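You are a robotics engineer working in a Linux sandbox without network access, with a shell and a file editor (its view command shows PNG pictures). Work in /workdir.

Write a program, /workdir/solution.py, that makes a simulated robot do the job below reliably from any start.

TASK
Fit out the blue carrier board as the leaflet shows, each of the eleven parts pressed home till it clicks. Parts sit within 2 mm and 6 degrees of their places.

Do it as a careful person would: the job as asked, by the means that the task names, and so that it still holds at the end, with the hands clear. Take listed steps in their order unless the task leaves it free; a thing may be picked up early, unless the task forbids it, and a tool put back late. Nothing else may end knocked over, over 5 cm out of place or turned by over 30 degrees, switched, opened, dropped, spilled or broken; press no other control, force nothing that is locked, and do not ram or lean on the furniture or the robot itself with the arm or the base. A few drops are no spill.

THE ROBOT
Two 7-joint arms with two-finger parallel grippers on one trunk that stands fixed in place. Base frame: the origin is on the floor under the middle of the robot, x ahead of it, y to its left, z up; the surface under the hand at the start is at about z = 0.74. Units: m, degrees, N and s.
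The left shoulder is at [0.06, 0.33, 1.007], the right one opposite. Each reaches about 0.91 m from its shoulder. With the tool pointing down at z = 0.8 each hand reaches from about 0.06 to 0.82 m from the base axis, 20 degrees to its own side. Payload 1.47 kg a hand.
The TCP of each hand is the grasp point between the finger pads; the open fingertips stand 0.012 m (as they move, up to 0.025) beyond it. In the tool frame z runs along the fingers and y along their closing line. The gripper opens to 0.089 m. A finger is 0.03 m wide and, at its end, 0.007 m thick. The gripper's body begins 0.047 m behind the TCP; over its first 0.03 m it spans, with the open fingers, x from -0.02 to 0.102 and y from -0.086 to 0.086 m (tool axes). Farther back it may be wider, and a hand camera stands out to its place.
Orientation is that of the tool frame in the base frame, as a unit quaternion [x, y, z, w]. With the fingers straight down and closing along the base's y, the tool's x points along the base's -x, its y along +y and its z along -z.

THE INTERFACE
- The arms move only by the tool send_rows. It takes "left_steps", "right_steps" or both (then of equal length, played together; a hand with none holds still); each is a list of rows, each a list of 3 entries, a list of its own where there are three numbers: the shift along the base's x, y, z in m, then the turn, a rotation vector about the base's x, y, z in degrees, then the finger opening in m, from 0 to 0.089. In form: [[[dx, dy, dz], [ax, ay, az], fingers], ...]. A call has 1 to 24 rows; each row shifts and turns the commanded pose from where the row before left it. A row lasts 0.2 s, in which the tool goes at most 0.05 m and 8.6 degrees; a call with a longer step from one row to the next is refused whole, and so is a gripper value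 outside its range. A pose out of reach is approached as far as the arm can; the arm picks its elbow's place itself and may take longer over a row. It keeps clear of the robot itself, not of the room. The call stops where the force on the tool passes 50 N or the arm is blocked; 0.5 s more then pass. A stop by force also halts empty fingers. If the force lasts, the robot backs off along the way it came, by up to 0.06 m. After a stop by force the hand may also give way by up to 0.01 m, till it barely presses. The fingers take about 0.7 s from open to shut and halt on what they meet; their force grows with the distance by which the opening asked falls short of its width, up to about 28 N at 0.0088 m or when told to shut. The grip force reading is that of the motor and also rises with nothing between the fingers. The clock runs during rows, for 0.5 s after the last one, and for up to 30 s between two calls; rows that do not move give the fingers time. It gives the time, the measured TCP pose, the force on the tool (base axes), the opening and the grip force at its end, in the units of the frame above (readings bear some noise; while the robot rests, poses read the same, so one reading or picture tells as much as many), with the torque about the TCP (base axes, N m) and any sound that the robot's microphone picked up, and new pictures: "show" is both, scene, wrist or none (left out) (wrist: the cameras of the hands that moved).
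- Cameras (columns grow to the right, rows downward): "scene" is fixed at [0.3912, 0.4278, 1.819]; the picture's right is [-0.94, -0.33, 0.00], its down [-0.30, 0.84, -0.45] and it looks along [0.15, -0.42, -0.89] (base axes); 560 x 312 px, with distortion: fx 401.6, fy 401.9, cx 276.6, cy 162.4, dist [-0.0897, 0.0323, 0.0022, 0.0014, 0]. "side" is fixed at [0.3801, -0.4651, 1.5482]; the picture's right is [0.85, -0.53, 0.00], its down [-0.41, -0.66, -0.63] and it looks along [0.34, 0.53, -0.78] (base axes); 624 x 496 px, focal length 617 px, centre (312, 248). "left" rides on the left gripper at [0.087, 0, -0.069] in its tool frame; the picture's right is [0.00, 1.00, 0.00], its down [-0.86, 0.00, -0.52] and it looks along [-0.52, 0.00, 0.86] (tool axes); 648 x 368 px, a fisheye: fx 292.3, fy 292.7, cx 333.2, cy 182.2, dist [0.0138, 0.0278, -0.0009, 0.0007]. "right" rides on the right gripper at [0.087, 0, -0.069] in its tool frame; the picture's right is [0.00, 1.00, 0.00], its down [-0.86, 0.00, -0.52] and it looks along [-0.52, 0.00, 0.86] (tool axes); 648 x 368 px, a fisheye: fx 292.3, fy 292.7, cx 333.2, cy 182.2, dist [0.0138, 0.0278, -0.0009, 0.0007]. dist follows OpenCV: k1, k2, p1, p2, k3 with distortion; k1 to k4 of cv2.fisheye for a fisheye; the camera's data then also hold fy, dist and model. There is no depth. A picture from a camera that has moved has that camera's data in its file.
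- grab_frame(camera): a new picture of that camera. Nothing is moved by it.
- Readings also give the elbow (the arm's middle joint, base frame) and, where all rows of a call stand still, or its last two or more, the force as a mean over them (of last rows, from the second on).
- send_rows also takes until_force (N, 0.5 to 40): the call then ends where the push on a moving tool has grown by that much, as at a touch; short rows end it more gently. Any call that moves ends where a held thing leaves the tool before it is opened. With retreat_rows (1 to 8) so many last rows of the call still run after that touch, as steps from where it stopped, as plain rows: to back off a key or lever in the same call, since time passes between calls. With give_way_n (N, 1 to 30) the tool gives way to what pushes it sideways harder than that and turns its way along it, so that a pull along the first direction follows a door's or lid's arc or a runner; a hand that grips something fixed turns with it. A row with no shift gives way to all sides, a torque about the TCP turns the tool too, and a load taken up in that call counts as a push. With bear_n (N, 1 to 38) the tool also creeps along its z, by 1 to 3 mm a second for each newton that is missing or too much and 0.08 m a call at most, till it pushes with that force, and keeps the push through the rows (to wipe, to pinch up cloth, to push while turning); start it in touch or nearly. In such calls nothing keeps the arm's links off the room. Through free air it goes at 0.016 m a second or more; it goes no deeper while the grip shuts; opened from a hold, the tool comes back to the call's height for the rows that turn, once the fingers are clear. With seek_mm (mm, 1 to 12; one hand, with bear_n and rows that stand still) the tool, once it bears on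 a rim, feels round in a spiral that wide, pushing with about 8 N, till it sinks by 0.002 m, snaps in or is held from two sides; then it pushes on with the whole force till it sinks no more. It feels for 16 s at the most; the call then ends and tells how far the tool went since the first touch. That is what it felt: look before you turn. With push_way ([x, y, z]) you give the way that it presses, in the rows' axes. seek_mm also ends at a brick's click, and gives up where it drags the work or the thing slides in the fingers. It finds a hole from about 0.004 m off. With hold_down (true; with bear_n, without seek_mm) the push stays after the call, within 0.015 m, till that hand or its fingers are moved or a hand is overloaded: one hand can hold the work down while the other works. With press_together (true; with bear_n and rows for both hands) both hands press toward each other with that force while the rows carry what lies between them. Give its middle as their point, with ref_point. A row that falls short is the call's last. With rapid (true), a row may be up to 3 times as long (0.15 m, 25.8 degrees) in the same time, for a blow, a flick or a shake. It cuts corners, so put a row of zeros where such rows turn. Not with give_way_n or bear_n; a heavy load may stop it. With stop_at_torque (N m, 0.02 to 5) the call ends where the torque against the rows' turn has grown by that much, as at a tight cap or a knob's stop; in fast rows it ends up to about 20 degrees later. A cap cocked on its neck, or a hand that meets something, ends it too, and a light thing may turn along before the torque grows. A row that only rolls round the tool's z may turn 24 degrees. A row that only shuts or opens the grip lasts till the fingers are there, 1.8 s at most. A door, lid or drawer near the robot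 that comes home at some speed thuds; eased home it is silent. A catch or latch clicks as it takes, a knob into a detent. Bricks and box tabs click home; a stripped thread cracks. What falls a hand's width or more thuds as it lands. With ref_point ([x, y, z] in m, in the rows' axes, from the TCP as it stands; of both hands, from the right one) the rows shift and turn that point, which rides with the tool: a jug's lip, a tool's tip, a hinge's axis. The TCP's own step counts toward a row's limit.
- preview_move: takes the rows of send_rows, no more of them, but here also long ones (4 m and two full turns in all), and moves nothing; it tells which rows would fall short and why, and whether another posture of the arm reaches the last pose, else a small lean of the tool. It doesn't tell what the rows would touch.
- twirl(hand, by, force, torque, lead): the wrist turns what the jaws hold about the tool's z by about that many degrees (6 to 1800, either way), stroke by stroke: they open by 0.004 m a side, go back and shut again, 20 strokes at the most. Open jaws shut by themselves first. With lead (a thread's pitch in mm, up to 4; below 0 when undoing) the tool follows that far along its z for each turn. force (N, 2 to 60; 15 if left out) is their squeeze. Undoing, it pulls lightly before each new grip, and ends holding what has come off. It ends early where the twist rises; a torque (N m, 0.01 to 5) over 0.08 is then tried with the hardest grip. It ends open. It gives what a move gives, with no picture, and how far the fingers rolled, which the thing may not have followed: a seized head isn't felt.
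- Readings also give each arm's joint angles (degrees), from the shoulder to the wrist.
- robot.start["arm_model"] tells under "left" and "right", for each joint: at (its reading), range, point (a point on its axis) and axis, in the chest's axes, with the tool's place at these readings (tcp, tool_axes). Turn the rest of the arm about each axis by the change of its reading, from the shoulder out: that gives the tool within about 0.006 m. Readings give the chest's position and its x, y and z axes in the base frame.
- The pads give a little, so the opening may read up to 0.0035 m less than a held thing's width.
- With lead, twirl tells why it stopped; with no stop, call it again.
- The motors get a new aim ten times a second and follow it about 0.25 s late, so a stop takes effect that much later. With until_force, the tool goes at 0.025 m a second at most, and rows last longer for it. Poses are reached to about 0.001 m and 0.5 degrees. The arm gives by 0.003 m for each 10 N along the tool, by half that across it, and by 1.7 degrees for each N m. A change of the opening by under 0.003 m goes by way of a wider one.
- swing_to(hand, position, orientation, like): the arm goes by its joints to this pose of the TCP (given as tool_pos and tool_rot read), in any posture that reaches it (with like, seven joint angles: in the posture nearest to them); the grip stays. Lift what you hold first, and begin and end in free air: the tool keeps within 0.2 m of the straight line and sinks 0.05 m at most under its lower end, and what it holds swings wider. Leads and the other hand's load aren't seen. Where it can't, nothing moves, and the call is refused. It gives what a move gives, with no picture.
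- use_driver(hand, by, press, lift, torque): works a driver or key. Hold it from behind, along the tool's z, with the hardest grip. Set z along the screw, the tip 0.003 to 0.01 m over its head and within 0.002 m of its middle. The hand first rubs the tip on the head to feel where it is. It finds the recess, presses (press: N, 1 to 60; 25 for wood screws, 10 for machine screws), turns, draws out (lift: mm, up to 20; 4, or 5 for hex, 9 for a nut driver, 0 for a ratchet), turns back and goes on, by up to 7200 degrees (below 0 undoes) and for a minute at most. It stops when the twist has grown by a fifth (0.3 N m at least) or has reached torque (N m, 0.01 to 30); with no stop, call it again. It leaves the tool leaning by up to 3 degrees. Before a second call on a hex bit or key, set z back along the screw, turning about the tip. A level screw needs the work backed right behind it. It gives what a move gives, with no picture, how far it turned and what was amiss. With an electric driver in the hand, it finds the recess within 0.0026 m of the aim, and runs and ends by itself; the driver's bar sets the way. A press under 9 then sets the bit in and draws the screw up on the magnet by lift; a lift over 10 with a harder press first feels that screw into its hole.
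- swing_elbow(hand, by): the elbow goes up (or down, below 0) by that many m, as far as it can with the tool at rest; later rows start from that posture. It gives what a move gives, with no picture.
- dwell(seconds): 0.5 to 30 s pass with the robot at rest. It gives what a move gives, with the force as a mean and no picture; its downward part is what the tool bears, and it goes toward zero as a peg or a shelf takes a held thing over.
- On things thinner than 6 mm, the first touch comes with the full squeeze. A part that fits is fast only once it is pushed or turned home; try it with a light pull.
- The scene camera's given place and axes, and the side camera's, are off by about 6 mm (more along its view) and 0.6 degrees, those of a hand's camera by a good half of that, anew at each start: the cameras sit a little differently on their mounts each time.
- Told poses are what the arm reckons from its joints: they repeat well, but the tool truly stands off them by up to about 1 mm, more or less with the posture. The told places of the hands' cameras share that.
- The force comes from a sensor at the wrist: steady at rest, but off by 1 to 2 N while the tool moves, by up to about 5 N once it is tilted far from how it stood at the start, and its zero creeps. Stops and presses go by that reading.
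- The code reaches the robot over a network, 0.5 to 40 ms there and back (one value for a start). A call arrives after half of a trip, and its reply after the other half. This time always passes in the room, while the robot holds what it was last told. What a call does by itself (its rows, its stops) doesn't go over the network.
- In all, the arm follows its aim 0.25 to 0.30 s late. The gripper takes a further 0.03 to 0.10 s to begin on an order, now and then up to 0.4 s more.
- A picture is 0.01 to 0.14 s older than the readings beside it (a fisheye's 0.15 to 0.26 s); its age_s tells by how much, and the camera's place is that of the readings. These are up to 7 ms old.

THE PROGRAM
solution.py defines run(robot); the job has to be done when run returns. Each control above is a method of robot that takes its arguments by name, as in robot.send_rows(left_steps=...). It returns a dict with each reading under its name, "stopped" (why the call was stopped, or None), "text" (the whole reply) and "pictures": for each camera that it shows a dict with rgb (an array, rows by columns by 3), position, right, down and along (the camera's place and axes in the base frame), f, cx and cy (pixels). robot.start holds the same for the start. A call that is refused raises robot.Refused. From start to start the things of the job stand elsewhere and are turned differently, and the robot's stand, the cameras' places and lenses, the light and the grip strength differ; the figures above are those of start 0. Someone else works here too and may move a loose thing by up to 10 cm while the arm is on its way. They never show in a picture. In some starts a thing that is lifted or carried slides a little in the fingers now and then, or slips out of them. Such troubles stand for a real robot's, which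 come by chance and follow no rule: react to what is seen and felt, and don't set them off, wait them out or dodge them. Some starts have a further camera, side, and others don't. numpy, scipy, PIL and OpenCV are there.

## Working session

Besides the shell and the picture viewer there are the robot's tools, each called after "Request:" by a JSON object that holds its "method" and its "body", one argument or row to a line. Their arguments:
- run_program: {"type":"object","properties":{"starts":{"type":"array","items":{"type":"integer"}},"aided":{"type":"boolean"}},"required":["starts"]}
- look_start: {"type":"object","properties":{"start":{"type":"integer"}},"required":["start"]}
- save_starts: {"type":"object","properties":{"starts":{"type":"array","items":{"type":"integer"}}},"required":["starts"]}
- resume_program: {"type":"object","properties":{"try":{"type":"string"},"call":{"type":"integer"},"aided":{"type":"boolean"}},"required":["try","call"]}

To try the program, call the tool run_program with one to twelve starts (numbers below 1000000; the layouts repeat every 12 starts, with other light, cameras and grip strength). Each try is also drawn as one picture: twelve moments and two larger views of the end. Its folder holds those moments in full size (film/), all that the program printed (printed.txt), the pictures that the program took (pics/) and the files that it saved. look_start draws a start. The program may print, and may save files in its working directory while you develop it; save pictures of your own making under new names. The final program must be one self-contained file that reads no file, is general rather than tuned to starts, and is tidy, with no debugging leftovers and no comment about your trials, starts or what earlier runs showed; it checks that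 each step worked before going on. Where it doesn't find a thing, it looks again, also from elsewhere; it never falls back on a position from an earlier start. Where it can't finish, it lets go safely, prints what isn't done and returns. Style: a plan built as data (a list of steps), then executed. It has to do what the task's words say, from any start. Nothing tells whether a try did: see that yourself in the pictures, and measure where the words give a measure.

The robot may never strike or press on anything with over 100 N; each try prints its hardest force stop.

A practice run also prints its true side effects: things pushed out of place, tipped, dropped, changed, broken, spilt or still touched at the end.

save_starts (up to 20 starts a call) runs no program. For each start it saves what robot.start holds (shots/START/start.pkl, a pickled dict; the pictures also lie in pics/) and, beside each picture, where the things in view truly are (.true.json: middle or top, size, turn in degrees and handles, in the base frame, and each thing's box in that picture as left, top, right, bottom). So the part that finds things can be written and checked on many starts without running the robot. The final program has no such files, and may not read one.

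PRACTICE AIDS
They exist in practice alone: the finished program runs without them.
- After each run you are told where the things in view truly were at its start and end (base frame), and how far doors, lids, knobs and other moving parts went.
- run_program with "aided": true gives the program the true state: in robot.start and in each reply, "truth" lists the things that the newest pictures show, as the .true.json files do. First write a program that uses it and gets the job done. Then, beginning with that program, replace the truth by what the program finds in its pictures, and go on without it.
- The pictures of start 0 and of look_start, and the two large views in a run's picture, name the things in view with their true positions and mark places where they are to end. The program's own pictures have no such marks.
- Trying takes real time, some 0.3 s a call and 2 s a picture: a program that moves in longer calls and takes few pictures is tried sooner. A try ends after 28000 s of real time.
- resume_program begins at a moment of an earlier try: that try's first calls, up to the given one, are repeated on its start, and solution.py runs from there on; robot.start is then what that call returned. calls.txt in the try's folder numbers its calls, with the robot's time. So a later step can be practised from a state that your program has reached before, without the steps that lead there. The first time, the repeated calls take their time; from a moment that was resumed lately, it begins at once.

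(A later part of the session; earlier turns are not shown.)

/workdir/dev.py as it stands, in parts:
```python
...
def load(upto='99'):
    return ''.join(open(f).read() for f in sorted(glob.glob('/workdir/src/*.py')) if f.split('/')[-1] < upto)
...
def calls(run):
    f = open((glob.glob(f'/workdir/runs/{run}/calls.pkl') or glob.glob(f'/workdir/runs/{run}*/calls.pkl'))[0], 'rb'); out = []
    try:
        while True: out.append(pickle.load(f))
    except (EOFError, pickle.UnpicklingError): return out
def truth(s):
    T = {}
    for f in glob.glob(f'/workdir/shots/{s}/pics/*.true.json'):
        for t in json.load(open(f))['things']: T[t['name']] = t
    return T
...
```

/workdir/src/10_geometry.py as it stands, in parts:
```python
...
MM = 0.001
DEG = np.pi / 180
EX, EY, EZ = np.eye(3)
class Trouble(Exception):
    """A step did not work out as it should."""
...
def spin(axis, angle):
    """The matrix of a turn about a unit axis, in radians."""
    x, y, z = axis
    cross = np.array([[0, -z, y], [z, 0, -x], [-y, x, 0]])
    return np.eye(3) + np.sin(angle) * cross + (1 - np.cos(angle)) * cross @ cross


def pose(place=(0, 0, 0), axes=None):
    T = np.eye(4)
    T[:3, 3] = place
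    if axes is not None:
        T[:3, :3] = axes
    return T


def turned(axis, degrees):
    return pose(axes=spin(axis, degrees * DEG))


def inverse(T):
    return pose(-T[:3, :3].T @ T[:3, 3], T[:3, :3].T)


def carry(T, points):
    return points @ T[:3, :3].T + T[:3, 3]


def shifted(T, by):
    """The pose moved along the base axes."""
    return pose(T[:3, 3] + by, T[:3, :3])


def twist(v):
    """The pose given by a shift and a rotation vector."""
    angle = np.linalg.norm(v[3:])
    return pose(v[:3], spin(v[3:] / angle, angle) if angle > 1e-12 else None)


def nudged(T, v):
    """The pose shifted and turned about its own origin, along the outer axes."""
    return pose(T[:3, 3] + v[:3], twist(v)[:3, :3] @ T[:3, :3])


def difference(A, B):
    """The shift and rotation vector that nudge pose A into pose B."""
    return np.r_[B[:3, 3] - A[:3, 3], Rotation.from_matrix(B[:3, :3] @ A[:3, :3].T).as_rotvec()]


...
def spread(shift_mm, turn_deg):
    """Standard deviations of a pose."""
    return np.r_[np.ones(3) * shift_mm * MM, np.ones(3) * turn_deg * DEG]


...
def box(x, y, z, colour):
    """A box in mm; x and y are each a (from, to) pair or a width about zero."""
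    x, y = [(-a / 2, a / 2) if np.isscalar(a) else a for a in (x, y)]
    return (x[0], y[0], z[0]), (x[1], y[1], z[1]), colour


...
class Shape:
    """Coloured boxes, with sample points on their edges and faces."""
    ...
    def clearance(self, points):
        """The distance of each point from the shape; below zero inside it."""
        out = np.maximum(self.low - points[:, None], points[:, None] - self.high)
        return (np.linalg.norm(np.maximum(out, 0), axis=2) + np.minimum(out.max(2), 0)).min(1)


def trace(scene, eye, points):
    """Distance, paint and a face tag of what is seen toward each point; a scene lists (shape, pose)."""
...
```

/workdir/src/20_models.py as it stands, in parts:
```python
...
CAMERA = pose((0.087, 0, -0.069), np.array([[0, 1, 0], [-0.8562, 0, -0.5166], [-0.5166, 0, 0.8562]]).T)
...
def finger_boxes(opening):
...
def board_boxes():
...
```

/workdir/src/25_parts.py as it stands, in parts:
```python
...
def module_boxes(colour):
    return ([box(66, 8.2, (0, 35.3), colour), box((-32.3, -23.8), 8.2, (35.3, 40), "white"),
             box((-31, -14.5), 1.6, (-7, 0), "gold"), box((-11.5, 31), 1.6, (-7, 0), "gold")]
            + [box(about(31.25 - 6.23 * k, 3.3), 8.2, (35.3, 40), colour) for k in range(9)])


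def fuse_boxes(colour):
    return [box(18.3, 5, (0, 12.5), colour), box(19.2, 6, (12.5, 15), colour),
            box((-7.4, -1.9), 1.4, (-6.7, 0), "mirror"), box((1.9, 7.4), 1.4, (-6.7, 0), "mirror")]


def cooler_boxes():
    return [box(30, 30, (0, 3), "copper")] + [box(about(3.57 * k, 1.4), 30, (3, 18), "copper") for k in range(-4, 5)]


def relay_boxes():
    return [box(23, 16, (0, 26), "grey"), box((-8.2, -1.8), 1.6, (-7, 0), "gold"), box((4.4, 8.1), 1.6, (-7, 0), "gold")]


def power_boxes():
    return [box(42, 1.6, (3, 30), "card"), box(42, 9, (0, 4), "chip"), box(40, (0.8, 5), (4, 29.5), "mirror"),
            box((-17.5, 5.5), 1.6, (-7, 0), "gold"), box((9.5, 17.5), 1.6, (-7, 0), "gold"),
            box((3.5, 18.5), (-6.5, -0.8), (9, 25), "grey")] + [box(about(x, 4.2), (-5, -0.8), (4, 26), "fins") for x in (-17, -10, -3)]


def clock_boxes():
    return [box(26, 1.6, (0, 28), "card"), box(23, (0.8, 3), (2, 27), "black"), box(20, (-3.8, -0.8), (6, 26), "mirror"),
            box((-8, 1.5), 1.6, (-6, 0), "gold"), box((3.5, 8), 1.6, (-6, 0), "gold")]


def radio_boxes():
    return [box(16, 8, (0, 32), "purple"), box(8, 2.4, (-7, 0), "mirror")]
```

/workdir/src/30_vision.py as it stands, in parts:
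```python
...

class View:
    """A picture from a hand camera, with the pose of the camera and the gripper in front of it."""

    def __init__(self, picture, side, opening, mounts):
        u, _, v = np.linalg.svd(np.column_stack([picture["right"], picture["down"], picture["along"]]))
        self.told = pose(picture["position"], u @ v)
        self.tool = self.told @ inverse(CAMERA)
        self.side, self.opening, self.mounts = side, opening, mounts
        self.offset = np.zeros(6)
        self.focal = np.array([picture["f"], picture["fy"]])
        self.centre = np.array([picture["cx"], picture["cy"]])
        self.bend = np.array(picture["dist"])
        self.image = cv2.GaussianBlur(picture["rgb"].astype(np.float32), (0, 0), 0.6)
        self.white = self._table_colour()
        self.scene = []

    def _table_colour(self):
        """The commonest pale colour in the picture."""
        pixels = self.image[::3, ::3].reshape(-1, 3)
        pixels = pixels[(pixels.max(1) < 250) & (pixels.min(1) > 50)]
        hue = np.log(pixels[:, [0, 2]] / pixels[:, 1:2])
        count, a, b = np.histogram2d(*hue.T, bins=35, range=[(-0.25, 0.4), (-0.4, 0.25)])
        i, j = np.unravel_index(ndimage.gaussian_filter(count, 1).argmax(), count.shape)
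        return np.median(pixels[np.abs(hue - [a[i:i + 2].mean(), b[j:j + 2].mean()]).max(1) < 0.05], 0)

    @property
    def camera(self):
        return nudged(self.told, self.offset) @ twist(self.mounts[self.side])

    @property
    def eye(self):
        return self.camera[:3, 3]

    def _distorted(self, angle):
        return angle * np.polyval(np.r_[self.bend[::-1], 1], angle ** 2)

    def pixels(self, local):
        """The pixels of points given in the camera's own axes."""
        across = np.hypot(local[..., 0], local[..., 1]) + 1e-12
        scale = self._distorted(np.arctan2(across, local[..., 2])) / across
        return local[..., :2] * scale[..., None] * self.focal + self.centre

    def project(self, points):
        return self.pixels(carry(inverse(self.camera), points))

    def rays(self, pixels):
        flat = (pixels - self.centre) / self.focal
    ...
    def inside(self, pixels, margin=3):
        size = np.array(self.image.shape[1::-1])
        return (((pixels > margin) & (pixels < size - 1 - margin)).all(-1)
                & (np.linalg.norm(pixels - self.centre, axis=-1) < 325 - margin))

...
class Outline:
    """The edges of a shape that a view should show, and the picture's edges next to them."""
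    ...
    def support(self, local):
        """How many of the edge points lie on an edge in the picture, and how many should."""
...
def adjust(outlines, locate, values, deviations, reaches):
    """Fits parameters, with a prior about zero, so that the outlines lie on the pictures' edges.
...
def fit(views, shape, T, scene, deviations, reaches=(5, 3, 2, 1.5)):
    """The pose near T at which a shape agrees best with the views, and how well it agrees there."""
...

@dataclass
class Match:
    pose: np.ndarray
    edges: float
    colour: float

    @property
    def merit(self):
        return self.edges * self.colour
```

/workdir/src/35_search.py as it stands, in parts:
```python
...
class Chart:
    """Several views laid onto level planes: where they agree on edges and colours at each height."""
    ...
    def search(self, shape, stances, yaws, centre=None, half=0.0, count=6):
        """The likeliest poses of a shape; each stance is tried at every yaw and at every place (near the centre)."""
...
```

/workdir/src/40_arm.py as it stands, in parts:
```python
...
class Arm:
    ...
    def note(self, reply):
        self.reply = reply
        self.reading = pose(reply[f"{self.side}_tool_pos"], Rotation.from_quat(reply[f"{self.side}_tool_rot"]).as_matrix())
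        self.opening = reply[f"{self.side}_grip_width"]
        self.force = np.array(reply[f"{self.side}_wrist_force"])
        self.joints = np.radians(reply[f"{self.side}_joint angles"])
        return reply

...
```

```bash
cd /workdir && python3 - <<'E'
s=open('src/30_vision.py').read()
old=s[s.index('    def __init__(self, picture, side'):s.index('        self.focal =')]
s=s.replace(old,'''    def __init__(self, picture, opening, lens):
        u, _, v = np.linalg.svd(np.column_stack([picture["right"], picture["down"], picture["along"]]))
        self.told = pose(picture["position"], u @ v)
        self.opening, self.lens, self.offset = opening, lens, np.zeros(6)
        self.fingers, self.others = Shape(finger_boxes(opening), 0), []
''')
s=s.replace('''        self.white = self._table_colour()
        self.scene = []
''','''        self.white = self._table_colour()
''')
old=s[s.index('    @property\n    def camera'):s.index('    @property\n    def eye')]
s=s.replace(old,'''    @property
    def tool(self):
        return self.lens.frame @ nudged(self.told, self.offset) @ inverse(CAMERA)

    @property
    def camera(self):
        return self.tool @ CAMERA @ twist(self.lens.mount)

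    @property
    def scene(self):
        """What of the robot stands in this view."""
        return [(self.fingers, self.tool)] + self.others

''')
s=s.replace('''class View:
''','''@dataclass
class Lens:
    """How a hand camera sits on its mount, and how its arm's reckoning sits in the common frame."""
    mount: np.ndarray = field(default_factory=lambda: np.zeros(6))
    frame: np.ndarray = field(default_factory=pose)


class View:
''')
open('src/30_vision.py','w').write(s)
E
cat >> src/25_parts.py <<'E'
@dataclass(eq=False)
class Part:
    """A part, its seat on the board, and how far above its shoulder the fingertips end when they fit it."""
    name: str
    shape: Shape
    seat: np.ndarray
    tips: float
    slotted: bool = False
    reversible: bool = False
    pose: np.ndarray = None
    home: bool = False


def make_parts():
    def part(name, boxes, seat, tips, yaw=0, **kind):
        return Part(name, Shape(boxes, 1.0), pose(np.array(seat) * MM) @ turned(EZ, yaw), tips * MM, **kind)

    parts = [part(f"{colour} module", module_boxes(colour), (70, y, 9.1), 20, slotted=True)
             for colour, y in (("red", 60), ("yellow", 20), ("green", -20), ("orange", -60))]
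    parts += [part("cooler", cooler_boxes(), (-50, 26, 1.5), 7, reversible=True),
              part("radio", radio_boxes(), (-47, -60, 9.4), 15, slotted=True),
              part("clock", clock_boxes(), (-47, -20, 8.4), 11, slotted=True),
              part("relay", relay_boxes(), (-92, 20, 10.2), 13),
              part("power module", power_boxes(), (-84, 60, 9.3), 14),
              part("blue fuse", fuse_boxes("blue"), (-92, -60, 10.2), 7.5, reversible=True),
              part("red fuse", fuse_boxes("red"), (-92, -20, 10.2), 7.5, reversible=True)]
    return {p.name: p for p in parts}


E
cat > src/50_bench.py <<'E'
# ---------------------------------------------------------------- what is known of the bench

TABLE_GUESS = 0.74
BOARD_HEIGHT, HOLDER_HEIGHT = 0.02, 0.014
BOARD = Shape(board_boxes(), 3)
HOLDERS = [Shape([box(length, 72, (0, HOLDER_HEIGHT / MM), "wood")], 3) for length in (275, 140)]
SIDES_UP = [turned(EX, 90), turned(EX, -90), pose(), turned(EX, 180), turned(EY, 90), turned(EY, -90)]


def fit_mount(views):
    """Fits a camera's mount to the edges of its own fingers."""
    fingers, lens = Shape(finger_boxes(views[0].opening), 2), views[0].lens
    for reaches in ((16, 12, 8), (5, 3, 2)):
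        outlines = [Outline(view, fingers, view.tool, []) for view in views]
        lens.mount = adjust(outlines, lambda v: [inverse(CAMERA @ twist(v))] * len(views), lens.mount, spread(3.5, 0.3), reaches)


def calibrate(views, board):
    """Fits one camera's mount and the board's pose together; gives that pose and how well it agrees."""
    fingers, lens = Shape(finger_boxes(views[0].opening), 2), views[0].lens
    deviations = np.r_[spread(3.5, 0.5), spread((8, 8, 3), (0.15, 0.15, 3)), np.tile(spread(0.2, 0.06), len(views))]
    values = np.r_[lens.mount, np.zeros(len(deviations) - 6)]

    def locate(v):
        on_board = [inverse(nudged(view.told, v[12 + 6 * k:18 + 6 * k]) @ twist(v[:6])) @ nudged(board, v[6:12])
                    for k, view in enumerate(views)]
        return on_board + [inverse(CAMERA @ twist(v[:6]))] * len(views)

    for reaches in ((8, 6, 4), (4, 3, 2), (2, 1.5)):
        outlines = [Outline(view, BOARD, nudged(board, values[6:12]), view.scene) for view in views]
        outlines += [Outline(view, fingers, view.tool, []) for view in views]
        values = adjust(outlines, locate, values, deviations, reaches)
        lens.mount = values[:6]
    for view, offset in zip(views, values[12:].reshape(-1, 6)):
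        view.offset = offset
    found, due = sum(outline.support(local) for outline, local in zip(outlines[:len(views)], locate(values)))
    return nudged(board, values[6:12]), found / due


def levelled(T):
    return pose(T[:3, 3], spin(EZ, np.arctan2(T[1, 0], T[0, 0])))


def resting(shape, T, floor):
    """The pose raised or lowered till the shape touches a level floor."""
    return shifted(T, EZ * (floor - carry(T, shape.corners)[:, 2].min()))


class Bench:
    """The board, the holders and the parts, as far as they have been seen."""

    def __init__(self):
        self.parts = make_parts()
        self.table, self.board, self.holders, self.leaflet = TABLE_GUESS, None, [], None

    def scene(self, but=None):
        return ([(BOARD, self.board)] + self.holders
                + [(p.shape, p.pose) for p in self.parts.values() if p.pose is not None and p is not but])

    def seat(self, part):
        return self.board @ part.seat

    def find_board(self, views):
        chart = Chart(views, [], (0.58, 0), 0.4, 3 * MM)
        guesses = chart.search(BOARD, [pose(EZ * (self.table + BOARD_HEIGHT))], range(0, 360, 3), count=4)
        matches = [fit(views, BOARD, T, [], spread((8, 8, 4), (0.5, 0.5, 3)), (10, 7, 5, 3, 2)) for T in guesses]
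        best = max(matches, key=lambda match: match.merit)
        if best.merit < 0.2:
            raise Trouble("the board is not to be seen")
        self.board = levelled(best.pose)

    def register(self, groups):
        """Calibrates each hand's views and brings both arms into one frame, with the board level in it."""
        boards = []
        for views in groups:
            views[0].lens.frame = pose()
            board, agreement = calibrate(views, self.board)
            if agreement < 0.42:
                raise Trouble("the board's edges do not agree between the views")
            boards.append(board)
        self.board = levelled(nudged(boards[0], difference(*boards) / 2))
        self.table = self.board[2, 3] - BOARD_HEIGHT
        for views, board in zip(groups, boards):
            views[0].lens.frame = self.board @ inverse(board)

    def find_holders(self, views):
        self.holders = []
        chart = Chart(views, self.scene(), self.board[:3, 3], 0.5, 2.5 * MM)
        for shape in HOLDERS:
            guesses = chart.search(shape, [pose(EZ * self.table)], range(0, 180, 2), count=12)
            matches = [fit(self.best_views(views, shape, T), shape, T, self.scene(), spread((6, 6, 0.3), (0.1, 0.1, 3)), (8, 5, 3, 2))
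                       for T in [T for T in guesses if not self.clashes(shape, T, 0.008)][:3]]
            best = max(matches, key=lambda match: match.merit, default=None)
            if best and best.merit > 0.15:
                self.holders.append((shape, best.pose))
            self.note = best

    def clashes(self, shape, T, depth, but=None):
        """Whether a shape would lie inside the table or a known thing."""
        points = carry(T, shape.faces[::3])
        return (points[:, 2].min() < self.table - depth
                or any(other.clearance(carry(inverse(at), points)).min() < -min(depth, 0.003) for other, at in self.scene(but)))

    def best_views(self, views, shape, T, but=None, count=4):
        """The views that show most of a shape."""
        points = carry(T, shape.faces[::max(1, len(shape.faces) // 25)])
        worth = []
        for view in views:
            distance = np.linalg.norm(points - view.eye, axis=1)
            clear = trace(view.scene + self.scene(but), view.eye, points)[0] > distance - 0.003
            worth.append((clear * view.inside(view.project(points)) * (view.eye[2] - points[:, 2]) / distance ** 3).sum())
        return [views[k] for k in np.argsort(worth)[::-1][:count] if worth[k] > 0.2 * max(worth)]

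    def refine(self, part, views, T, deviations, reaches=(4, 3, 2, 1.5)):
        views = self.best_views(views, part.shape, T, part)
        if views:
            match = fit(views, part.shape, T, self.scene(part), deviations, reaches)
            if not self.clashes(part.shape, match.pose, 0.003, part):
                return match
        return Match(T, 0.0, 0.0)

    def usual_stances(self, part):
        if part.slotted:
            return [pose(EZ * (self.table + HOLDER_HEIGHT))]
        return [resting(part.shape, T, self.table) for T in (SIDES_UP[2:3] if part.name == "cooler" else SIDES_UP[:2])]

    def find(self, part, views, chart):
        """The best match for a part anywhere on the chart."""
        yaws = range(0, 360, 6)
        guesses = chart.search(part.shape, self.usual_stances(part), yaws, count=6)
        matches = [self.refine(part, views, T, spread((2, 2, 0.5), (1.5, 1.5, 5))) for T in guesses]
        self.log = list(zip(chart.scores, matches))
        return max(matches, key=lambda match: match.merit)


E
cat >> dev.py <<'E'
def views_of(run):
    C=calls(run); M={'left':Lens(),'right':Lens()}; vs=[]; last=C[0][2]
    for i,c in enumerate(C):
        if c[0]=='grab_frame':
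            side=c[1]['camera']; v=View(c[2]['pictures'][side],last[side+'_grip_width'],M[side]); v.side=side; v.call=i
            v.reading=pose(last[side+'_tool_pos'],Rotation.from_quat(last[side+'_tool_rot']).as_matrix()); vs.append(v)
        elif isinstance(c[2],dict) and 'left_tool_pos' in c[2]: last=c[2]
    return vs
def survey(s): return views_of(f'00[67]_start{s}')
def true_of(T,name):
    k={'cooler':'copper chip cooler','radio':'purple radio stick','clock':'clock card','relay':'grey relay'}.get(name,name.replace(' module',' node module') if name!='power module' else name)
    return T.get(k)
def all_truth(s):
    T=truth(s)
    for c in calls(f'00[67]_start{s}'):
        for t in c[2].get('truth',[]): T[t['name']]=t
    return T
E
cat > /tmp/a.py <<'E'
exec(open('/workdir/dev.py').read())
out={}
for s in range(12):
    vs=survey(s); G=[[v for v in vs if v.side==side] for side in ('left','right')]; b=Bench(); t=time.time()
    for g in G: fit_mount(g[:2])
    m0=[g[0].lens.mount.copy() for g in G]
    b.find_board(vs[:1]); B0=b.board
    b.register(G); t1=time.time()
    b.find_holders(vs); T=all_truth(s)
    print(s,np.round(B0[:3,3]*1e3),np.round(b.board[:3,3]*1e3,1),[np.round((g[0].lens.mount-m)[:3]*1e3,1) for g,m in zip(G,m0)],[(np.round(h[1][:2,3]*1e3-np.array(T[n]['centre'][:2])*1e3,1),round(np.arctan2(h[1][1,0],h[1][0,0])/DEG%180-(T[n]['yaw']+90)%180,1)) for h,n in zip(b.holders,('module holder','card holder')) if n in T],len(b.holders),round(b.note.edges,2),round(b.note.colour,2),round(t1-t,1),round(time.time()-t1,1),T.get('carrier board leaflet',{}).get('centre'),T.get('carrier board leaflet',{}).get('yaw'))
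    out[s]=([(g[0].lens.mount,g[0].lens.frame) for g in G],[v.offset for v in vs],b.board,b.table,[h[1] for h in b.holders])
pickle.dump(out,open('cal_all.pkl','wb'))
E
cat >> dev.py <<'E'
def bench_of(s):
    L,offs,B,table,H=pickle.load(open('/workdir/cal_all.pkl','rb'))[s]; vs=survey(s); b=Bench(); b.board,b.table,b.holders=B,table,list(zip(HOLDERS,H))
    for v,o in zip(vs,offs): v.offset=o; v.lens.mount,v.lens.frame=L[v.side=='right']
    return b,vs
E
python3 /tmp/a.py
```

```text
0 [636.  10. 758.] [637.2  10.7 759.5] [array([-0. , -0.2,  0.1]), array([-0.6, -0.7,  0.4])] [(array([0.1, 0.6]), np.float64(-0.3)), (array([0.3, 0. ]), np.float64(0.4))] 2 0.64 0.95 3.9 1.4 [0.951, 0.008, 0.873] -90.0
1 [636. -39. 759.] [636.8 -39.9 759.4] [array([ 0.2, -0.2,  0.1]), array([-0. , -0.1,  0. ])] [(array([-0.1, -0.4]), np.float64(-0.0)), (array([0.4, 0.4]), np.float64(0.0))] 2 0.66 0.96 2.8 1.1 [0.95, -0.083, 0.873] -90.0
2 [585.   9. 758.] [586.8  10.4 759.4] [array([-0.4, -0.8,  0.4]), array([ 0.7, -0.6,  0.3])] [(array([-0.1,  0.8]), np.float64(0.5)), (array([0.2, 0.4]), np.float64(0.2))] 2 0.65 0.95 3.4 1.1 [0.891, 0.01, 0.873] -90.0
3 [589.  11. 760.] [587.3  10.  759.3] [array([ 0.1,  0.9, -0.4]), array([ 0. , -0.5,  0.2])] [(array([-0. , -0.5]), np.float64(-0.4)), (array([ 0.6, -0.5]), np.float64(0.3))] 2 0.7 0.95 4.7 1.3 [0.891, 0.01, 0.873] -90.0
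4 [586.  60. 758.] [587.2  59.6 759.4] [array([ 0.3, -0.3,  0.1]), array([ 0. , -0.2,  0.1])] [(array([ 0.8, -0.8]), np.float64(-0.2)), (array([-0.1, -0.9]), np.float64(-0.1))] 2 0.68 0.95 3.7 1.2 [0.89, 0.045, 0.873] -90.0Traceback (most recent call last):
  File "/tmp/a.py", line 8, in <module>
    b.register(G); t1=time.time()
    ~~~~~~~~~~^^^
  File "src", line 837, in register
Trouble: the board's edges do not agree between the views
```

```bash
cd /workdir && cat > /tmp/b.py <<'E'
exec(open('/workdir/dev.py').read())
for s in range(12):
    vs=survey(s); G=[[v for v in vs if v.side==side] for side in ('left','right')]; b=Bench(); t=time.time()
    for g in G: fit_mount(g[:2])
    for views in (vs[:1],G[1][:1],[G[0][0],G[1][0]]):
        chart = Chart(views, [], (0.58, 0), 0.4, 3 * MM)
        guesses = chart.search(BOARD, [pose(EZ * (b.table + BOARD_HEIGHT))], range(0, 360, 3), count=3)
        matches = [fit(views, BOARD, T, [], spread((8, 8, 4), (0.5, 0.5, 3)), (10, 7, 5, 3, 2)) for T in guesses]
        if s in (1,5,8,10): print(s,[np.round(g[0].lens.mount[:3]*1e3,1) for g in G],[(sc,np.round(T[:2,3]*1e3).tolist(),round(np.arctan2(T[1,0],T[0,0])/DEG),round(float(m.edges),2),round(float(m.colour),2)) for sc,T,m in zip(chart.scores,guesses,matches)])
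E
sed -i 's/for s in range(12)/for s in (1,5,8,10)/' /tmp/b.py; python3 /tmp/b.py
```

```text
1 [array([1.8, 3.8, 2.2]), array([ 0.2, -2.5,  1.7])] [(1721, [633.0, -37.0], 0, 0.57, 0.84), (1545, [549.0, -40.0], 3, 0.22, 0.64), (1541, [633.0, -1.0], 0, 0.32, 0.55)]
1 [array([1.8, 3.8, 2.2]), array([ 0.2, -2.5,  1.7])] [(2021, [630.0, -43.0], 0, 0.61, 0.81), (1555, [675.0, -40.0], 180, 0.24, 0.65), (1538, [627.0, -76.0], 174, 0.22, 0.57)]
1 [array([1.8, 3.8, 2.2]), array([ 0.2, -2.5,  1.7])] [(2357, [630.0, -40.0], 0, 0.58, 0.83), (1879, [633.0, -1.0], 0, 0.3, 0.58), (1817, [594.0, -46.0], 3, 0.27, 0.7)]
5 [array([0.8, 1.5, 3.7]), array([1.6, 3.4, 1.5])] [(1679, [585.0, -88.0], 177, 0.39, 0.72), (1590, [486.0, -85.0], -6, 0.12, 0.55), (1567, [546.0, -97.0], 6, 0.19, 0.65)]
5 [array([0.8, 1.5, 3.7]), array([1.6, 3.4, 1.5])] [(2530, [582.0, -91.0], 0, 0.56, 0.83), (1873, [579.0, -64.0], 3, 0.19, 0.57), (1843, [552.0, -91.0], 0, 0.31, 0.7)]
5 [array([0.8, 1.5, 3.7]), array([1.6, 3.4, 1.5])] [(2634, [579.0, -91.0], 0, 0.48, 0.82), (2010, [546.0, -97.0], 6, 0.15, 0.64), (1929, [579.0, -49.0], 0, 0.23, 0.55)]
8 [array([ 0.5,  3.2, -1.6]), array([-0.3,  0.4,  4.4])] [(2164, [588.0, -37.0], 0, 0.57, 0.85), (1745, [546.0, -43.0], 6, 0.15, 0.67), (1688, [498.0, -40.0], 0, 0.23, 0.62)]
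8 [array([ 0.5,  3.2, -1.6]), array([-0.3,  0.4,  4.4])] [(2419, [582.0, -43.0], 0, 0.58, 0.84), (1794, [630.0, -40.0], 177, 0.27, 0.67), (1756, [543.0, -46.0], 3, 0.29, 0.67)]
8 [array([ 0.5,  3.2, -1.6]), array([-0.3,  0.4,  4.4])] [(2651, [582.0, -40.0], 0, 0.56, 0.84), (2042, [543.0, -46.0], 3, 0.23, 0.68), (1939, [582.0, -1.0], 0, 0.23, 0.55)]
10 [array([-0.3, -3.4,  3.5]), array([ 2. , -1. ,  4.2])] [(2207, [582.0, -37.0], 0, 0.55, 0.85), (1864, [543.0, -43.0], 6, 0.16, 0.68), (1724, [579.0, -10.0], 6, 0.13, 0.55)]
10 [array([-0.3, -3.4,  3.5]), array([ 2. , -1. ,  4.2])] [(2295, [582.0, -46.0], 0, 0.55, 0.83), (1835, [543.0, -49.0], 3, 0.27, 0.66), (1753, [630.0, -43.0], 177, 0.24, 0.66)]
10 [array([-0.3, -3.4,  3.5]), array([ 2. , -1. ,  4.2])] [(2447, [582.0, -40.0], 0, 0.39, 0.84), (1955, [579.0, -4.0], 3, 0.17, 0.57), (1932, [543.0, -46.0], 3, 0.2, 0.7)]
```

```bash
cd /workdir && python3 - <<'E'
s=open('src/50_bench.py').read()
s=s.replace('''range(0, 360, 3), count=4)
        matches = [fit(views, BOARD, T, [], spread((8, 8, 4), (0.5, 0.5, 3)), (10, 7, 5, 3, 2)) for T in guesses]''','''range(0, 360, 3), count=3)
        matches = [fit(views, BOARD, T @ turned(EZ, turn), [], spread((8, 8, 4), (0.5, 0.5, 3)), (10, 7, 5, 3, 2))
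                   for T in guesses for turn in (0, 180)]''')
open('src/50_bench.py','w').write(s)
E
sed -i 's/b.find_board(vs\[:1\])/b.find_board(G[0][:2])/' /tmp/a.py; cp /tmp/a.py t_cal.py; python3 t_cal.py | tail -7 | sed 's/array//g; s/np.float64//g'
cat > t_find.py <<'E'
exec(open('/workdir/dev.py').read())
res={}
for s in map(int,sys.argv[1:]):
    b,vs=bench_of(s); T=all_truth(s); t=time.time()
    ch=Chart(vs,b.scene(),(0.57,b.board[1,3]),np.array([0.32,0.34]),1.25*MM); line=f'{s}:'
    for p in b.parts.values():
        m=b.find(p,vs,ch); p.pose=m.pose; c=np.array(true_of(T,p.name)['centre'])
        err=lambda m:np.linalg.norm(carry(m.pose,p.shape.middle)-c)*1e3
        k=[i for i,(sc,x) in enumerate(b.log) if x is m][0]; wrong=[(x.merit,sc) for sc,x in b.log if err(x)>6]+[(0,0)]
        line+=f' {p.name[:3]}{p.name[-1]} {"!!" if err(m)>2.5 else ""}{err(m):.1f} #{k} {m.edges:.2f}*{m.colour:.2f}/{max(wrong)[0]:.2f} |'
    print(line,round(time.time()-t,1)); res[s]={k:p.pose for k,p in b.parts.items()}
    pickle.dump(res[s],open(f'/tmp/poses{s}.pkl','wb'))
E
(python3 t_find.py 0 1 2 3 4 5 > /tmp/o1 &  python3 t_find.py 6 7 8 9 10 11 > /tmp/o2; wait; cat /tmp/o1 /tmp/o2)
```

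```text
5 [585. -91. 759.] [586.8 -89.5 759.1] [([-0.5, -0.3,  0.1]), ([ 0.1,  0.1, -0.1])] [(([0.2, 0.5]), (0.1)), (([-0.5,  0.3]), (0.2))] 2 0.64 0.95 4.4 1.3 [0.884, -0.107, 0.873] -92.0
6 [587. -39. 760.] [587.2 -40.3 759.3] [([ 0.2,  0. , -0.1]), ([ 0.3,  0.2, -0.1])] [(([-0.2, -1. ]), (-0.3)), (([ 0.2, -0.5]), (0.3))] 2 0.61 0.96 3.6 1.3 [0.891, -0.054, 0.873] -91.0
7 [585.   9. 758.] [587.1  10.2 759.3] [([-0.5, -0.6,  0.3]), ([-0.7, -0.7,  0.3])] [(([ 0.5, -0.1]), (-0.1)), (([-0.1,  0.3]), (-0.1))] 2 0.63 0.97 3.9 1.4 [0.9, -0.004, 0.873] -89.0
8 [587. -39. 759.] [587.2 -38.9 759.4] [([ 0.7,  0.2, -0.1]), ([-0.9, -0.2,  0.1])] [(([0.2, 1.3]), (0.2)), (([0.6, 1. ]), (0.3))] 2 0.64 0.94 3.6 1.2 [0.875, -0.058, 0.873] -90.0
9 [587. -41. 759.] [587.1 -39.9 759.3] [([-0.5, -0. , -0. ]), ([-0.2, -0.1,  0. ])] [(([-0.3, -0.2]), (-0.5)), (([ 0.2, -0.3]), (-0.0))] 2 0.7 0.94 3.9 1.5 [0.891, -0.04, 0.873] -90.0
10 [582. -38. 762.] [585.  -39.4 761.1] [([ 1.4,  1.3, -0.8]), ([-0.6, -0.1,  0. ])] [(([-2.8,  1.6]), (0.3)), (([-1.8, -0. ]), (-0.5))] 2 0.65 0.95 4.5 1.3 [0.883, -0.073, 0.873] -92.0
11 [586. -40. 760.] [587.2 -38.7 759.2] [([-0.3, -0. , -0. ]), ([-0.1, -0.1,  0. ])] [(([0.5, 1.3]), (0.1)), (([0.4, 1.5]), (179.9))] 2 0.68 0.95 3.6 0.9 [0.899, -0.05, 0.873] -89.0
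0: rede !!15.9 #4 0.13*0.44/0.06 | yele !!461.5 #4 0.11*0.24/0.03 | gree !!430.3 #5 0.20*0.11/0.02 | orae !!99.6 #0 0.16*0.58/0.09 | coor 1.3 #0 0.62*0.94/0.00 | rado !!317.6 #2 0.33*0.20/0.07 | clok !!287.8 #5 0.21*0.55/0.12 | rely 1.0 #0 0.40*0.59/0.10 | powe 1.9 #0 0.55*0.73/0.30 | blue 1.4 #1 0.66*0.79/0.34 | rede 1.1 #1 0.70*0.81/0.38 | 19.3
1: rede !!14.9 #1 0.13*0.45/0.06 | yele !!442.5 #1 0.19*0.87/0.17 | gree !!356.6 #2 0.15*0.19/0.03 | orae !!94.2 #5 0.16*0.47/0.08 | coor 1.1 #0 0.60*0.80/0.00 | rado !!147.3 #3 0.18*0.22/0.04 | clok !!155.6 #5 0.15*0.64/0.10 | rely 1.3 #0 0.39*0.94/0.24 | powe 0.9 #0 0.48*0.74/0.15 | blue 1.2 #0 0.65*0.79/0.33 | rede 1.1 #0 0.55*0.68/0.22 | 16.7
2: rede !!20.7 #1 0.16*0.44/0.07 | yele !!457.0 #2 0.16*0.85/0.13 | gree !!197.6 #5 0.11*0.11/0.01 | orae !!102.6 #1 0.18*0.58/0.11 | coor 1.3 #0 0.46*0.74/0.02 | rado !!165.4 #2 0.24*0.22/0.05 | clok !!271.8 #1 0.15*0.47/0.07 | rely 0.9 #4 0.40*0.93/0.00 | powe 0.7 #0 0.49*0.75/0.31 | blue 1.4 #1 0.55*0.68/0.27 | rede 1.0 #0 0.67*0.79/0.37 | 18.6
3: rede !!21.0 #4 0.18*0.41/0.07 | yele !!471.2 #1 0.16*0.86/0.14 | gree 1.3 #0 0.00*0.00/0.00 | orae !!104.2 #1 0.11*0.42/0.05 | coor 1.4 #0 0.73*0.88/0.06 | rado !!304.4 #4 0.20*0.21/0.04 | clok !!117.7 #0 0.33*0.40/0.13 | rely 1.9 #0 0.46*0.90/0.00 | powe 2.0 #0 0.60*0.76/0.35 | blue 1.8 #0 0.70*0.77/0.10 | rede 1.5 #0 0.68*0.78/0.35 | 18.7
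4: rede 1.3 #0 0.00*0.00/0.00 | yele !!446.1 #1 0.17*0.86/0.15 | gree !!158.5 #3 0.14*0.13/0.02 | orae !!19.1 #0 0.20*0.45/0.09 | coor 1.8 #0 0.55*0.62/0.00 | rado !!312.6 #2 0.27*0.20/0.05 | clok !!267.3 #0 0.17*0.61/0.11 | rely 1.9 #0 0.40*0.92/0.26 | powe 1.3 #0 0.49*0.72/0.29 | blue 1.4 #0 0.68*0.75/0.22 | rede 1.8 #0 0.66*0.73/0.28 | 18.4
5: rede !!18.1 #4 0.16*0.42/0.07 | yele !!94.1 #0 0.00*0.00/0.00 | gree 1.0 #0 0.00*0.00/0.00 | orae !!102.0 #0 0.10*0.43/0.04 | coor 1.2 #0 0.60*0.89/0.00 | rado !!132.7 #2 0.22*0.24/0.05 | clok !!119.7 #2 0.33*0.43/0.14 | rely 1.5 #0 0.46*0.88/0.00 | powe !!207.6 #3 0.41*0.72/0.29 | blue 2.2 #0 0.65*0.83/0.34 | rede 1.2 #0 0.57*0.69/0.37 | 18.3
6: rede !!19.3 #2 0.14*0.46/0.06 | yele !!460.7 #2 0.19*0.90/0.17 | gree !!188.0 #5 0.16*0.10/0.02 | orae !!103.6 #0 0.12*0.54/0.06 | coor 1.7 #0 0.72*0.90/0.04 | rado !!85.6 #1 0.23*0.24/0.06 | clok !!124.8 #5 0.26*0.36/0.09 | rely 2.4 #0 0.45*0.86/0.00 | powe 2.0 #0 0.62*0.68/0.35 | blue 1.3 #1 0.64*0.80/0.08 | rede 1.2 #1 0.61*0.71/0.30 | 19.9
7: rede 1.7 #0 0.00*0.00/0.00 | yele !!454.4 #1 0.15*0.90/0.14 | gree 1.2 #0 0.00*0.00/0.00 | orae !!21.4 #3 0.13*0.56/0.07 | coor 1.2 #0 0.60*0.91/0.07 | rado !!297.9 #4 0.25*0.21/0.05 | clok !!129.1 #3 0.27*0.49/0.13 | rely 1.4 #0 0.45*0.80/0.00 | powe 2.0 #0 0.49*0.76/0.28 | blue 1.3 #0 0.61*0.83/0.35 | rede 1.6 #1 0.66*0.79/0.32 | 18.0
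8: rede !!2.7 #0 0.00*0.00/0.00 | yele !!446.7 #2 0.18*0.85/0.15 | gree 2.5 #0 0.00*0.00/0.00 | orae !!100.4 #2 0.16*0.63/0.10 | coor 1.4 #0 0.66*0.82/0.05 | rado !!169.4 #2 0.23*0.24/0.05 | clok !!129.5 #2 0.30*0.39/0.12 | rely 0.8 #0 0.47*0.95/0.27 | powe 1.3 #0 0.56*0.85/0.31 | blue 1.6 #1 0.56*0.68/0.21 | rede 1.6 #1 0.54*0.60/0.29 | 17.9
9: rede !!20.0 #4 0.18*0.43/0.08 | yele !!446.8 #4 0.19*0.91/0.17 | gree 0.8 #0 0.00*0.00/0.00 | orae !!22.9 #1 0.20*0.44/0.09 | coor 2.0 #0 0.28*0.88/0.04 | rado !!307.9 #4 0.24*0.23/0.06 | clok !!123.4 #0 0.31*0.42/0.13 | rely 2.0 #0 0.37*0.84/0.00 | powe 1.8 #0 0.55*0.69/0.25 | blue 1.6 #1 0.70*0.84/0.16 | rede !!63.5 #4 0.79*0.76/0.60 | 17.1
10: rede !!21.1 #0 0.12*0.39/0.05 | yele !!442.0 #0 0.19*0.89/0.17 | gree 2.2 #0 0.00*0.00/0.00 | orae !!16.0 #1 0.13*0.73/0.10 | coor 2.0 #0 0.51*0.93/0.14 | rado !!275.7 #2 0.20*0.17/0.04 | clok !!280.4 #0 0.17*0.59/0.10 | rely !!2.6 #0 0.39*0.92/0.19 | powe !!3.1 #0 0.40*0.80/0.30 | blue 1.8 #0 0.60*0.85/0.13 | rede 2.3 #1 0.60*0.81/0.34 | 19.5
11: rede !!16.0 #3 0.13*0.44/0.06 | yele !!440.5 #5 0.07*0.19/0.01 | gree 1.6 #0 0.00*0.00/0.00 | orae !!102.8 #0 0.16*0.69/0.11 | coor 1.7 #0 0.60*0.91/0.05 | rado !!326.6 #3 0.28*0.15/0.04 | clok !!134.6 #3 0.29*0.34/0.10 | rely 2.1 #0 0.49*0.84/0.00 | powe !!353.5 #2 0.44*0.73/0.32 | blue 2.0 #1 0.72*0.85/0.40 | rede !!358.7 #3 0.70*0.75/0.52 | 16.8
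```

```bash
cd /workdir && python3 - <<'E'
s=open('src/50_bench.py').read()
old=s[s.index('    def clashes('):s.index('    def best_views')]
s=s.replace(old,'''    def clashes(self, shape, T, but=None):
        """Whether the body of a shape would lie inside the table or a known thing."""
        points = carry(T, shape.faces[shape.faces[:, 2] >= 0][::3])
        return (points[:, 2].min() < self.table - 0.003
                or any((other.clearance(carry(inverse(at), points)) < -0.0004).mean() > 0.12 and
                       other.clearance(carry(inverse(at), points)).min() < -0.0018 for other, at in self.scene(but)))

''')
s=s.replace("self.clashes(shape, T, 0.008)","self.clashes(shape, shifted(T, 0.004 * EZ))").replace("self.clashes(part.shape, match.pose, 0.003, part)","self.clashes(part.shape, match.pose, part)")
open('src/50_bench.py','w').write(s)
E
cat > t_all.sh <<'E'
(python3 $1 0 1 2 3 4 5 > /tmp/o1 2>&1 &  python3 $1 6 7 8 9 10 11 > /tmp/o2 2>&1; wait; cat /tmp/o1 /tmp/o2)
E
bash t_all.sh t_find.py
```

```text
0: rede 1.2 #0 0.55*0.74/0.27 | yele 0.7 #2 0.60*0.81/0.11 | gree !!40.6 #4 0.57*0.39/0.22 | orae 1.0 #1 0.62*0.96/0.37 | coor 1.3 #0 0.62*0.94/0.00 | rado 1.3 #0 0.41*0.39/0.07 | clok !!287.8 #5 0.21*0.55/0.11 | rely 1.9 #0 0.52*0.77/0.10 | powe 1.9 #0 0.55*0.73/0.30 | blue 1.4 #1 0.66*0.79/0.34 | rede 1.1 #1 0.70*0.81/0.38 | 18.7
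1: rede 1.1 #0 0.52*0.74/0.12 | yele !!442.5 #1 0.19*0.87/0.17 | gree 0.5 #0 0.58*0.32/0.15 | orae !!99.7 #0 0.16*0.57/0.09 | coor 1.1 #0 0.60*0.80/0.00 | rado 0.9 #0 0.45*0.50/0.04 | clok !!155.6 #5 0.15*0.64/0.10 | rely 1.3 #0 0.39*0.94/0.24 | powe 0.9 #0 0.48*0.74/0.15 | blue 1.2 #0 0.65*0.79/0.33 | rede 1.1 #0 0.55*0.68/0.22 | 16.1
2: rede 1.1 #0 0.58*0.65/0.20 | yele !!8.7 #4 0.31*0.67/0.21 | gree 0.7 #0 0.54*0.24/0.06 | orae !!94.0 #2 0.65*0.73/0.47 | coor 1.3 #0 0.46*0.74/0.02 | rado 0.9 #0 0.46*0.46/0.05 | clok !!271.8 #1 0.15*0.47/0.07 | rely 0.9 #4 0.40*0.93/0.00 | powe 0.7 #0 0.49*0.75/0.31 | blue 1.4 #1 0.55*0.68/0.27 | rede 1.0 #0 0.67*0.79/0.37 | 19.3
3: rede 0.4 #0 0.60*0.67/0.23 | yele !!471.2 #1 0.16*0.86/0.14 | gree 0.4 #0 0.59*0.26/0.08 | orae !!94.8 #0 0.67*0.63/0.43 | coor 1.4 #0 0.73*0.88/0.06 | rado 1.3 #0 0.45*0.48/0.05 | clok !!151.1 #5 0.21*0.46/0.10 | rely 1.9 #0 0.46*0.90/0.00 | powe 2.0 #0 0.60*0.76/0.35 | blue 1.8 #0 0.70*0.77/0.10 | rede 1.5 #0 0.68*0.78/0.35 | 20.8
4: rede 0.6 #0 0.50*0.70/0.23 | yele !!446.1 #1 0.17*0.86/0.15 | gree 0.4 #0 0.55*0.20/0.08 | orae !!95.3 #5 0.61*0.75/0.46 | coor 1.8 #0 0.55*0.62/0.00 | rado !!2.9 #0 0.44*0.46/0.05 | clok !!267.3 #0 0.17*0.61/0.11 | rely 1.9 #0 0.40*0.92/0.26 | powe 1.3 #0 0.49*0.72/0.29 | blue 1.4 #0 0.68*0.75/0.22 | rede 1.8 #0 0.66*0.73/0.28 | 20.9
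5: rede 1.1 #0 0.60*0.66/0.22 | yele !!27.8 #2 0.35*0.66/0.23 | gree 1.0 #0 0.56*0.27/0.10 | orae !!92.1 #4 0.29*0.82/0.24 | coor 1.2 #0 0.60*0.89/0.00 | rado !!2.8 #0 0.42*0.44/0.06 | clok !!253.2 #3 0.11*0.56/0.06 | rely 1.5 #0 0.46*0.88/0.08 | powe !!207.6 #3 0.41*0.73/0.30 | blue 2.2 #0 0.65*0.83/0.34 | rede 1.2 #0 0.57*0.69/0.37 | 19.3
6: rede 0.7 #0 0.59*0.63/0.23 | yele 1.1 #1 0.55*0.77/0.23 | gree 0.7 #0 0.56*0.22/0.04 | orae !!37.5 #3 0.35*0.88/0.31 | coor 1.7 #0 0.72*0.90/0.04 | rado 2.0 #0 0.49*0.52/0.06 | clok !!124.8 #5 0.26*0.36/0.09 | rely 2.4 #0 0.45*0.86/0.00 | powe 2.0 #0 0.62*0.68/0.35 | blue 1.3 #1 0.64*0.80/0.08 | rede 1.2 #1 0.61*0.71/0.30 | 15.9
7: rede 0.9 #0 0.62*0.66/0.26 | yele !!454.4 #1 0.15*0.90/0.14 | gree !!41.6 #5 0.57*0.36/0.20 | orae 0.7 #0 0.53*0.94/0.37 | coor 1.2 #0 0.60*0.91/0.07 | rado 1.4 #0 0.43*0.49/0.06 | clok !!130.6 #4 0.33*0.50/0.16 | rely 1.4 #0 0.45*0.80/0.00 | powe 2.0 #0 0.49*0.76/0.28 | blue 1.3 #0 0.61*0.83/0.35 | rede 1.6 #1 0.66*0.79/0.32 | 18.0
8: rede 1.8 #0 0.56*0.82/0.28 | yele 1.5 #0 0.57*0.77/0.15 | gree 1.7 #0 0.58*0.30/0.11 | orae !!94.6 #5 0.66*0.77/0.50 | coor 1.4 #0 0.66*0.82/0.05 | rado 2.0 #0 0.43*0.44/0.05 | clok !!129.5 #4 0.35*0.46/0.16 | rely 0.8 #0 0.47*0.95/0.27 | powe 1.3 #0 0.56*0.85/0.31 | blue 1.6 #1 0.56*0.68/0.21 | rede 1.6 #1 0.54*0.60/0.29 | 18.2
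9: rede 0.5 #0 0.60*0.66/0.25 | yele !!12.3 #3 0.36*0.71/0.25 | gree 0.4 #0 0.57*0.23/0.10 | orae 0.9 #5 0.62*0.93/0.24 | coor 2.0 #0 0.28*0.88/0.04 | rado 1.5 #0 0.45*0.48/0.06 | clok !!123.4 #0 0.31*0.42/0.13 | rely 2.0 #0 0.37*0.84/0.00 | powe 1.8 #0 0.55*0.69/0.25 | blue 1.6 #1 0.70*0.84/0.16 | rede !!63.5 #4 0.79*0.76/0.60 | 20.2
10: rede !!12.8 #2 0.24*0.73/0.17 | yele !!442.0 #0 0.19*0.89/0.17 | gree !!13.7 #2 0.31*0.32/0.10 | orae !!82.3 #3 0.19*0.73/0.14 | coor 2.0 #0 0.51*0.93/0.14 | rado 1.3 #0 0.42*0.49/0.05 | clok !!239.1 #4 0.16*0.66/0.11 | rely !!2.6 #0 0.39*0.92/0.19 | powe !!3.1 #0 0.40*0.80/0.30 | blue 1.8 #0 0.60*0.85/0.13 | rede 2.3 #1 0.60*0.81/0.34 | 18.3
11: rede 1.6 #0 0.67*0.66/0.29 | yele 1.5 #0 0.67*0.80/0.22 | gree 1.5 #0 0.57*0.26/0.10 | orae !!37.9 #3 0.30*0.83/0.25 | coor 1.7 #0 0.60*0.91/0.05 | rado !!2.6 #0 0.49*0.50/0.05 | clok !!296.3 #4 0.15*0.54/0.08 | rely 2.1 #0 0.49*0.84/0.13 | powe !!353.5 #2 0.44*0.73/0.32 | blue 2.0 #1 0.72*0.85/0.40 | rede !!358.7 #3 0.70*0.75/0.52 | 20.1
```

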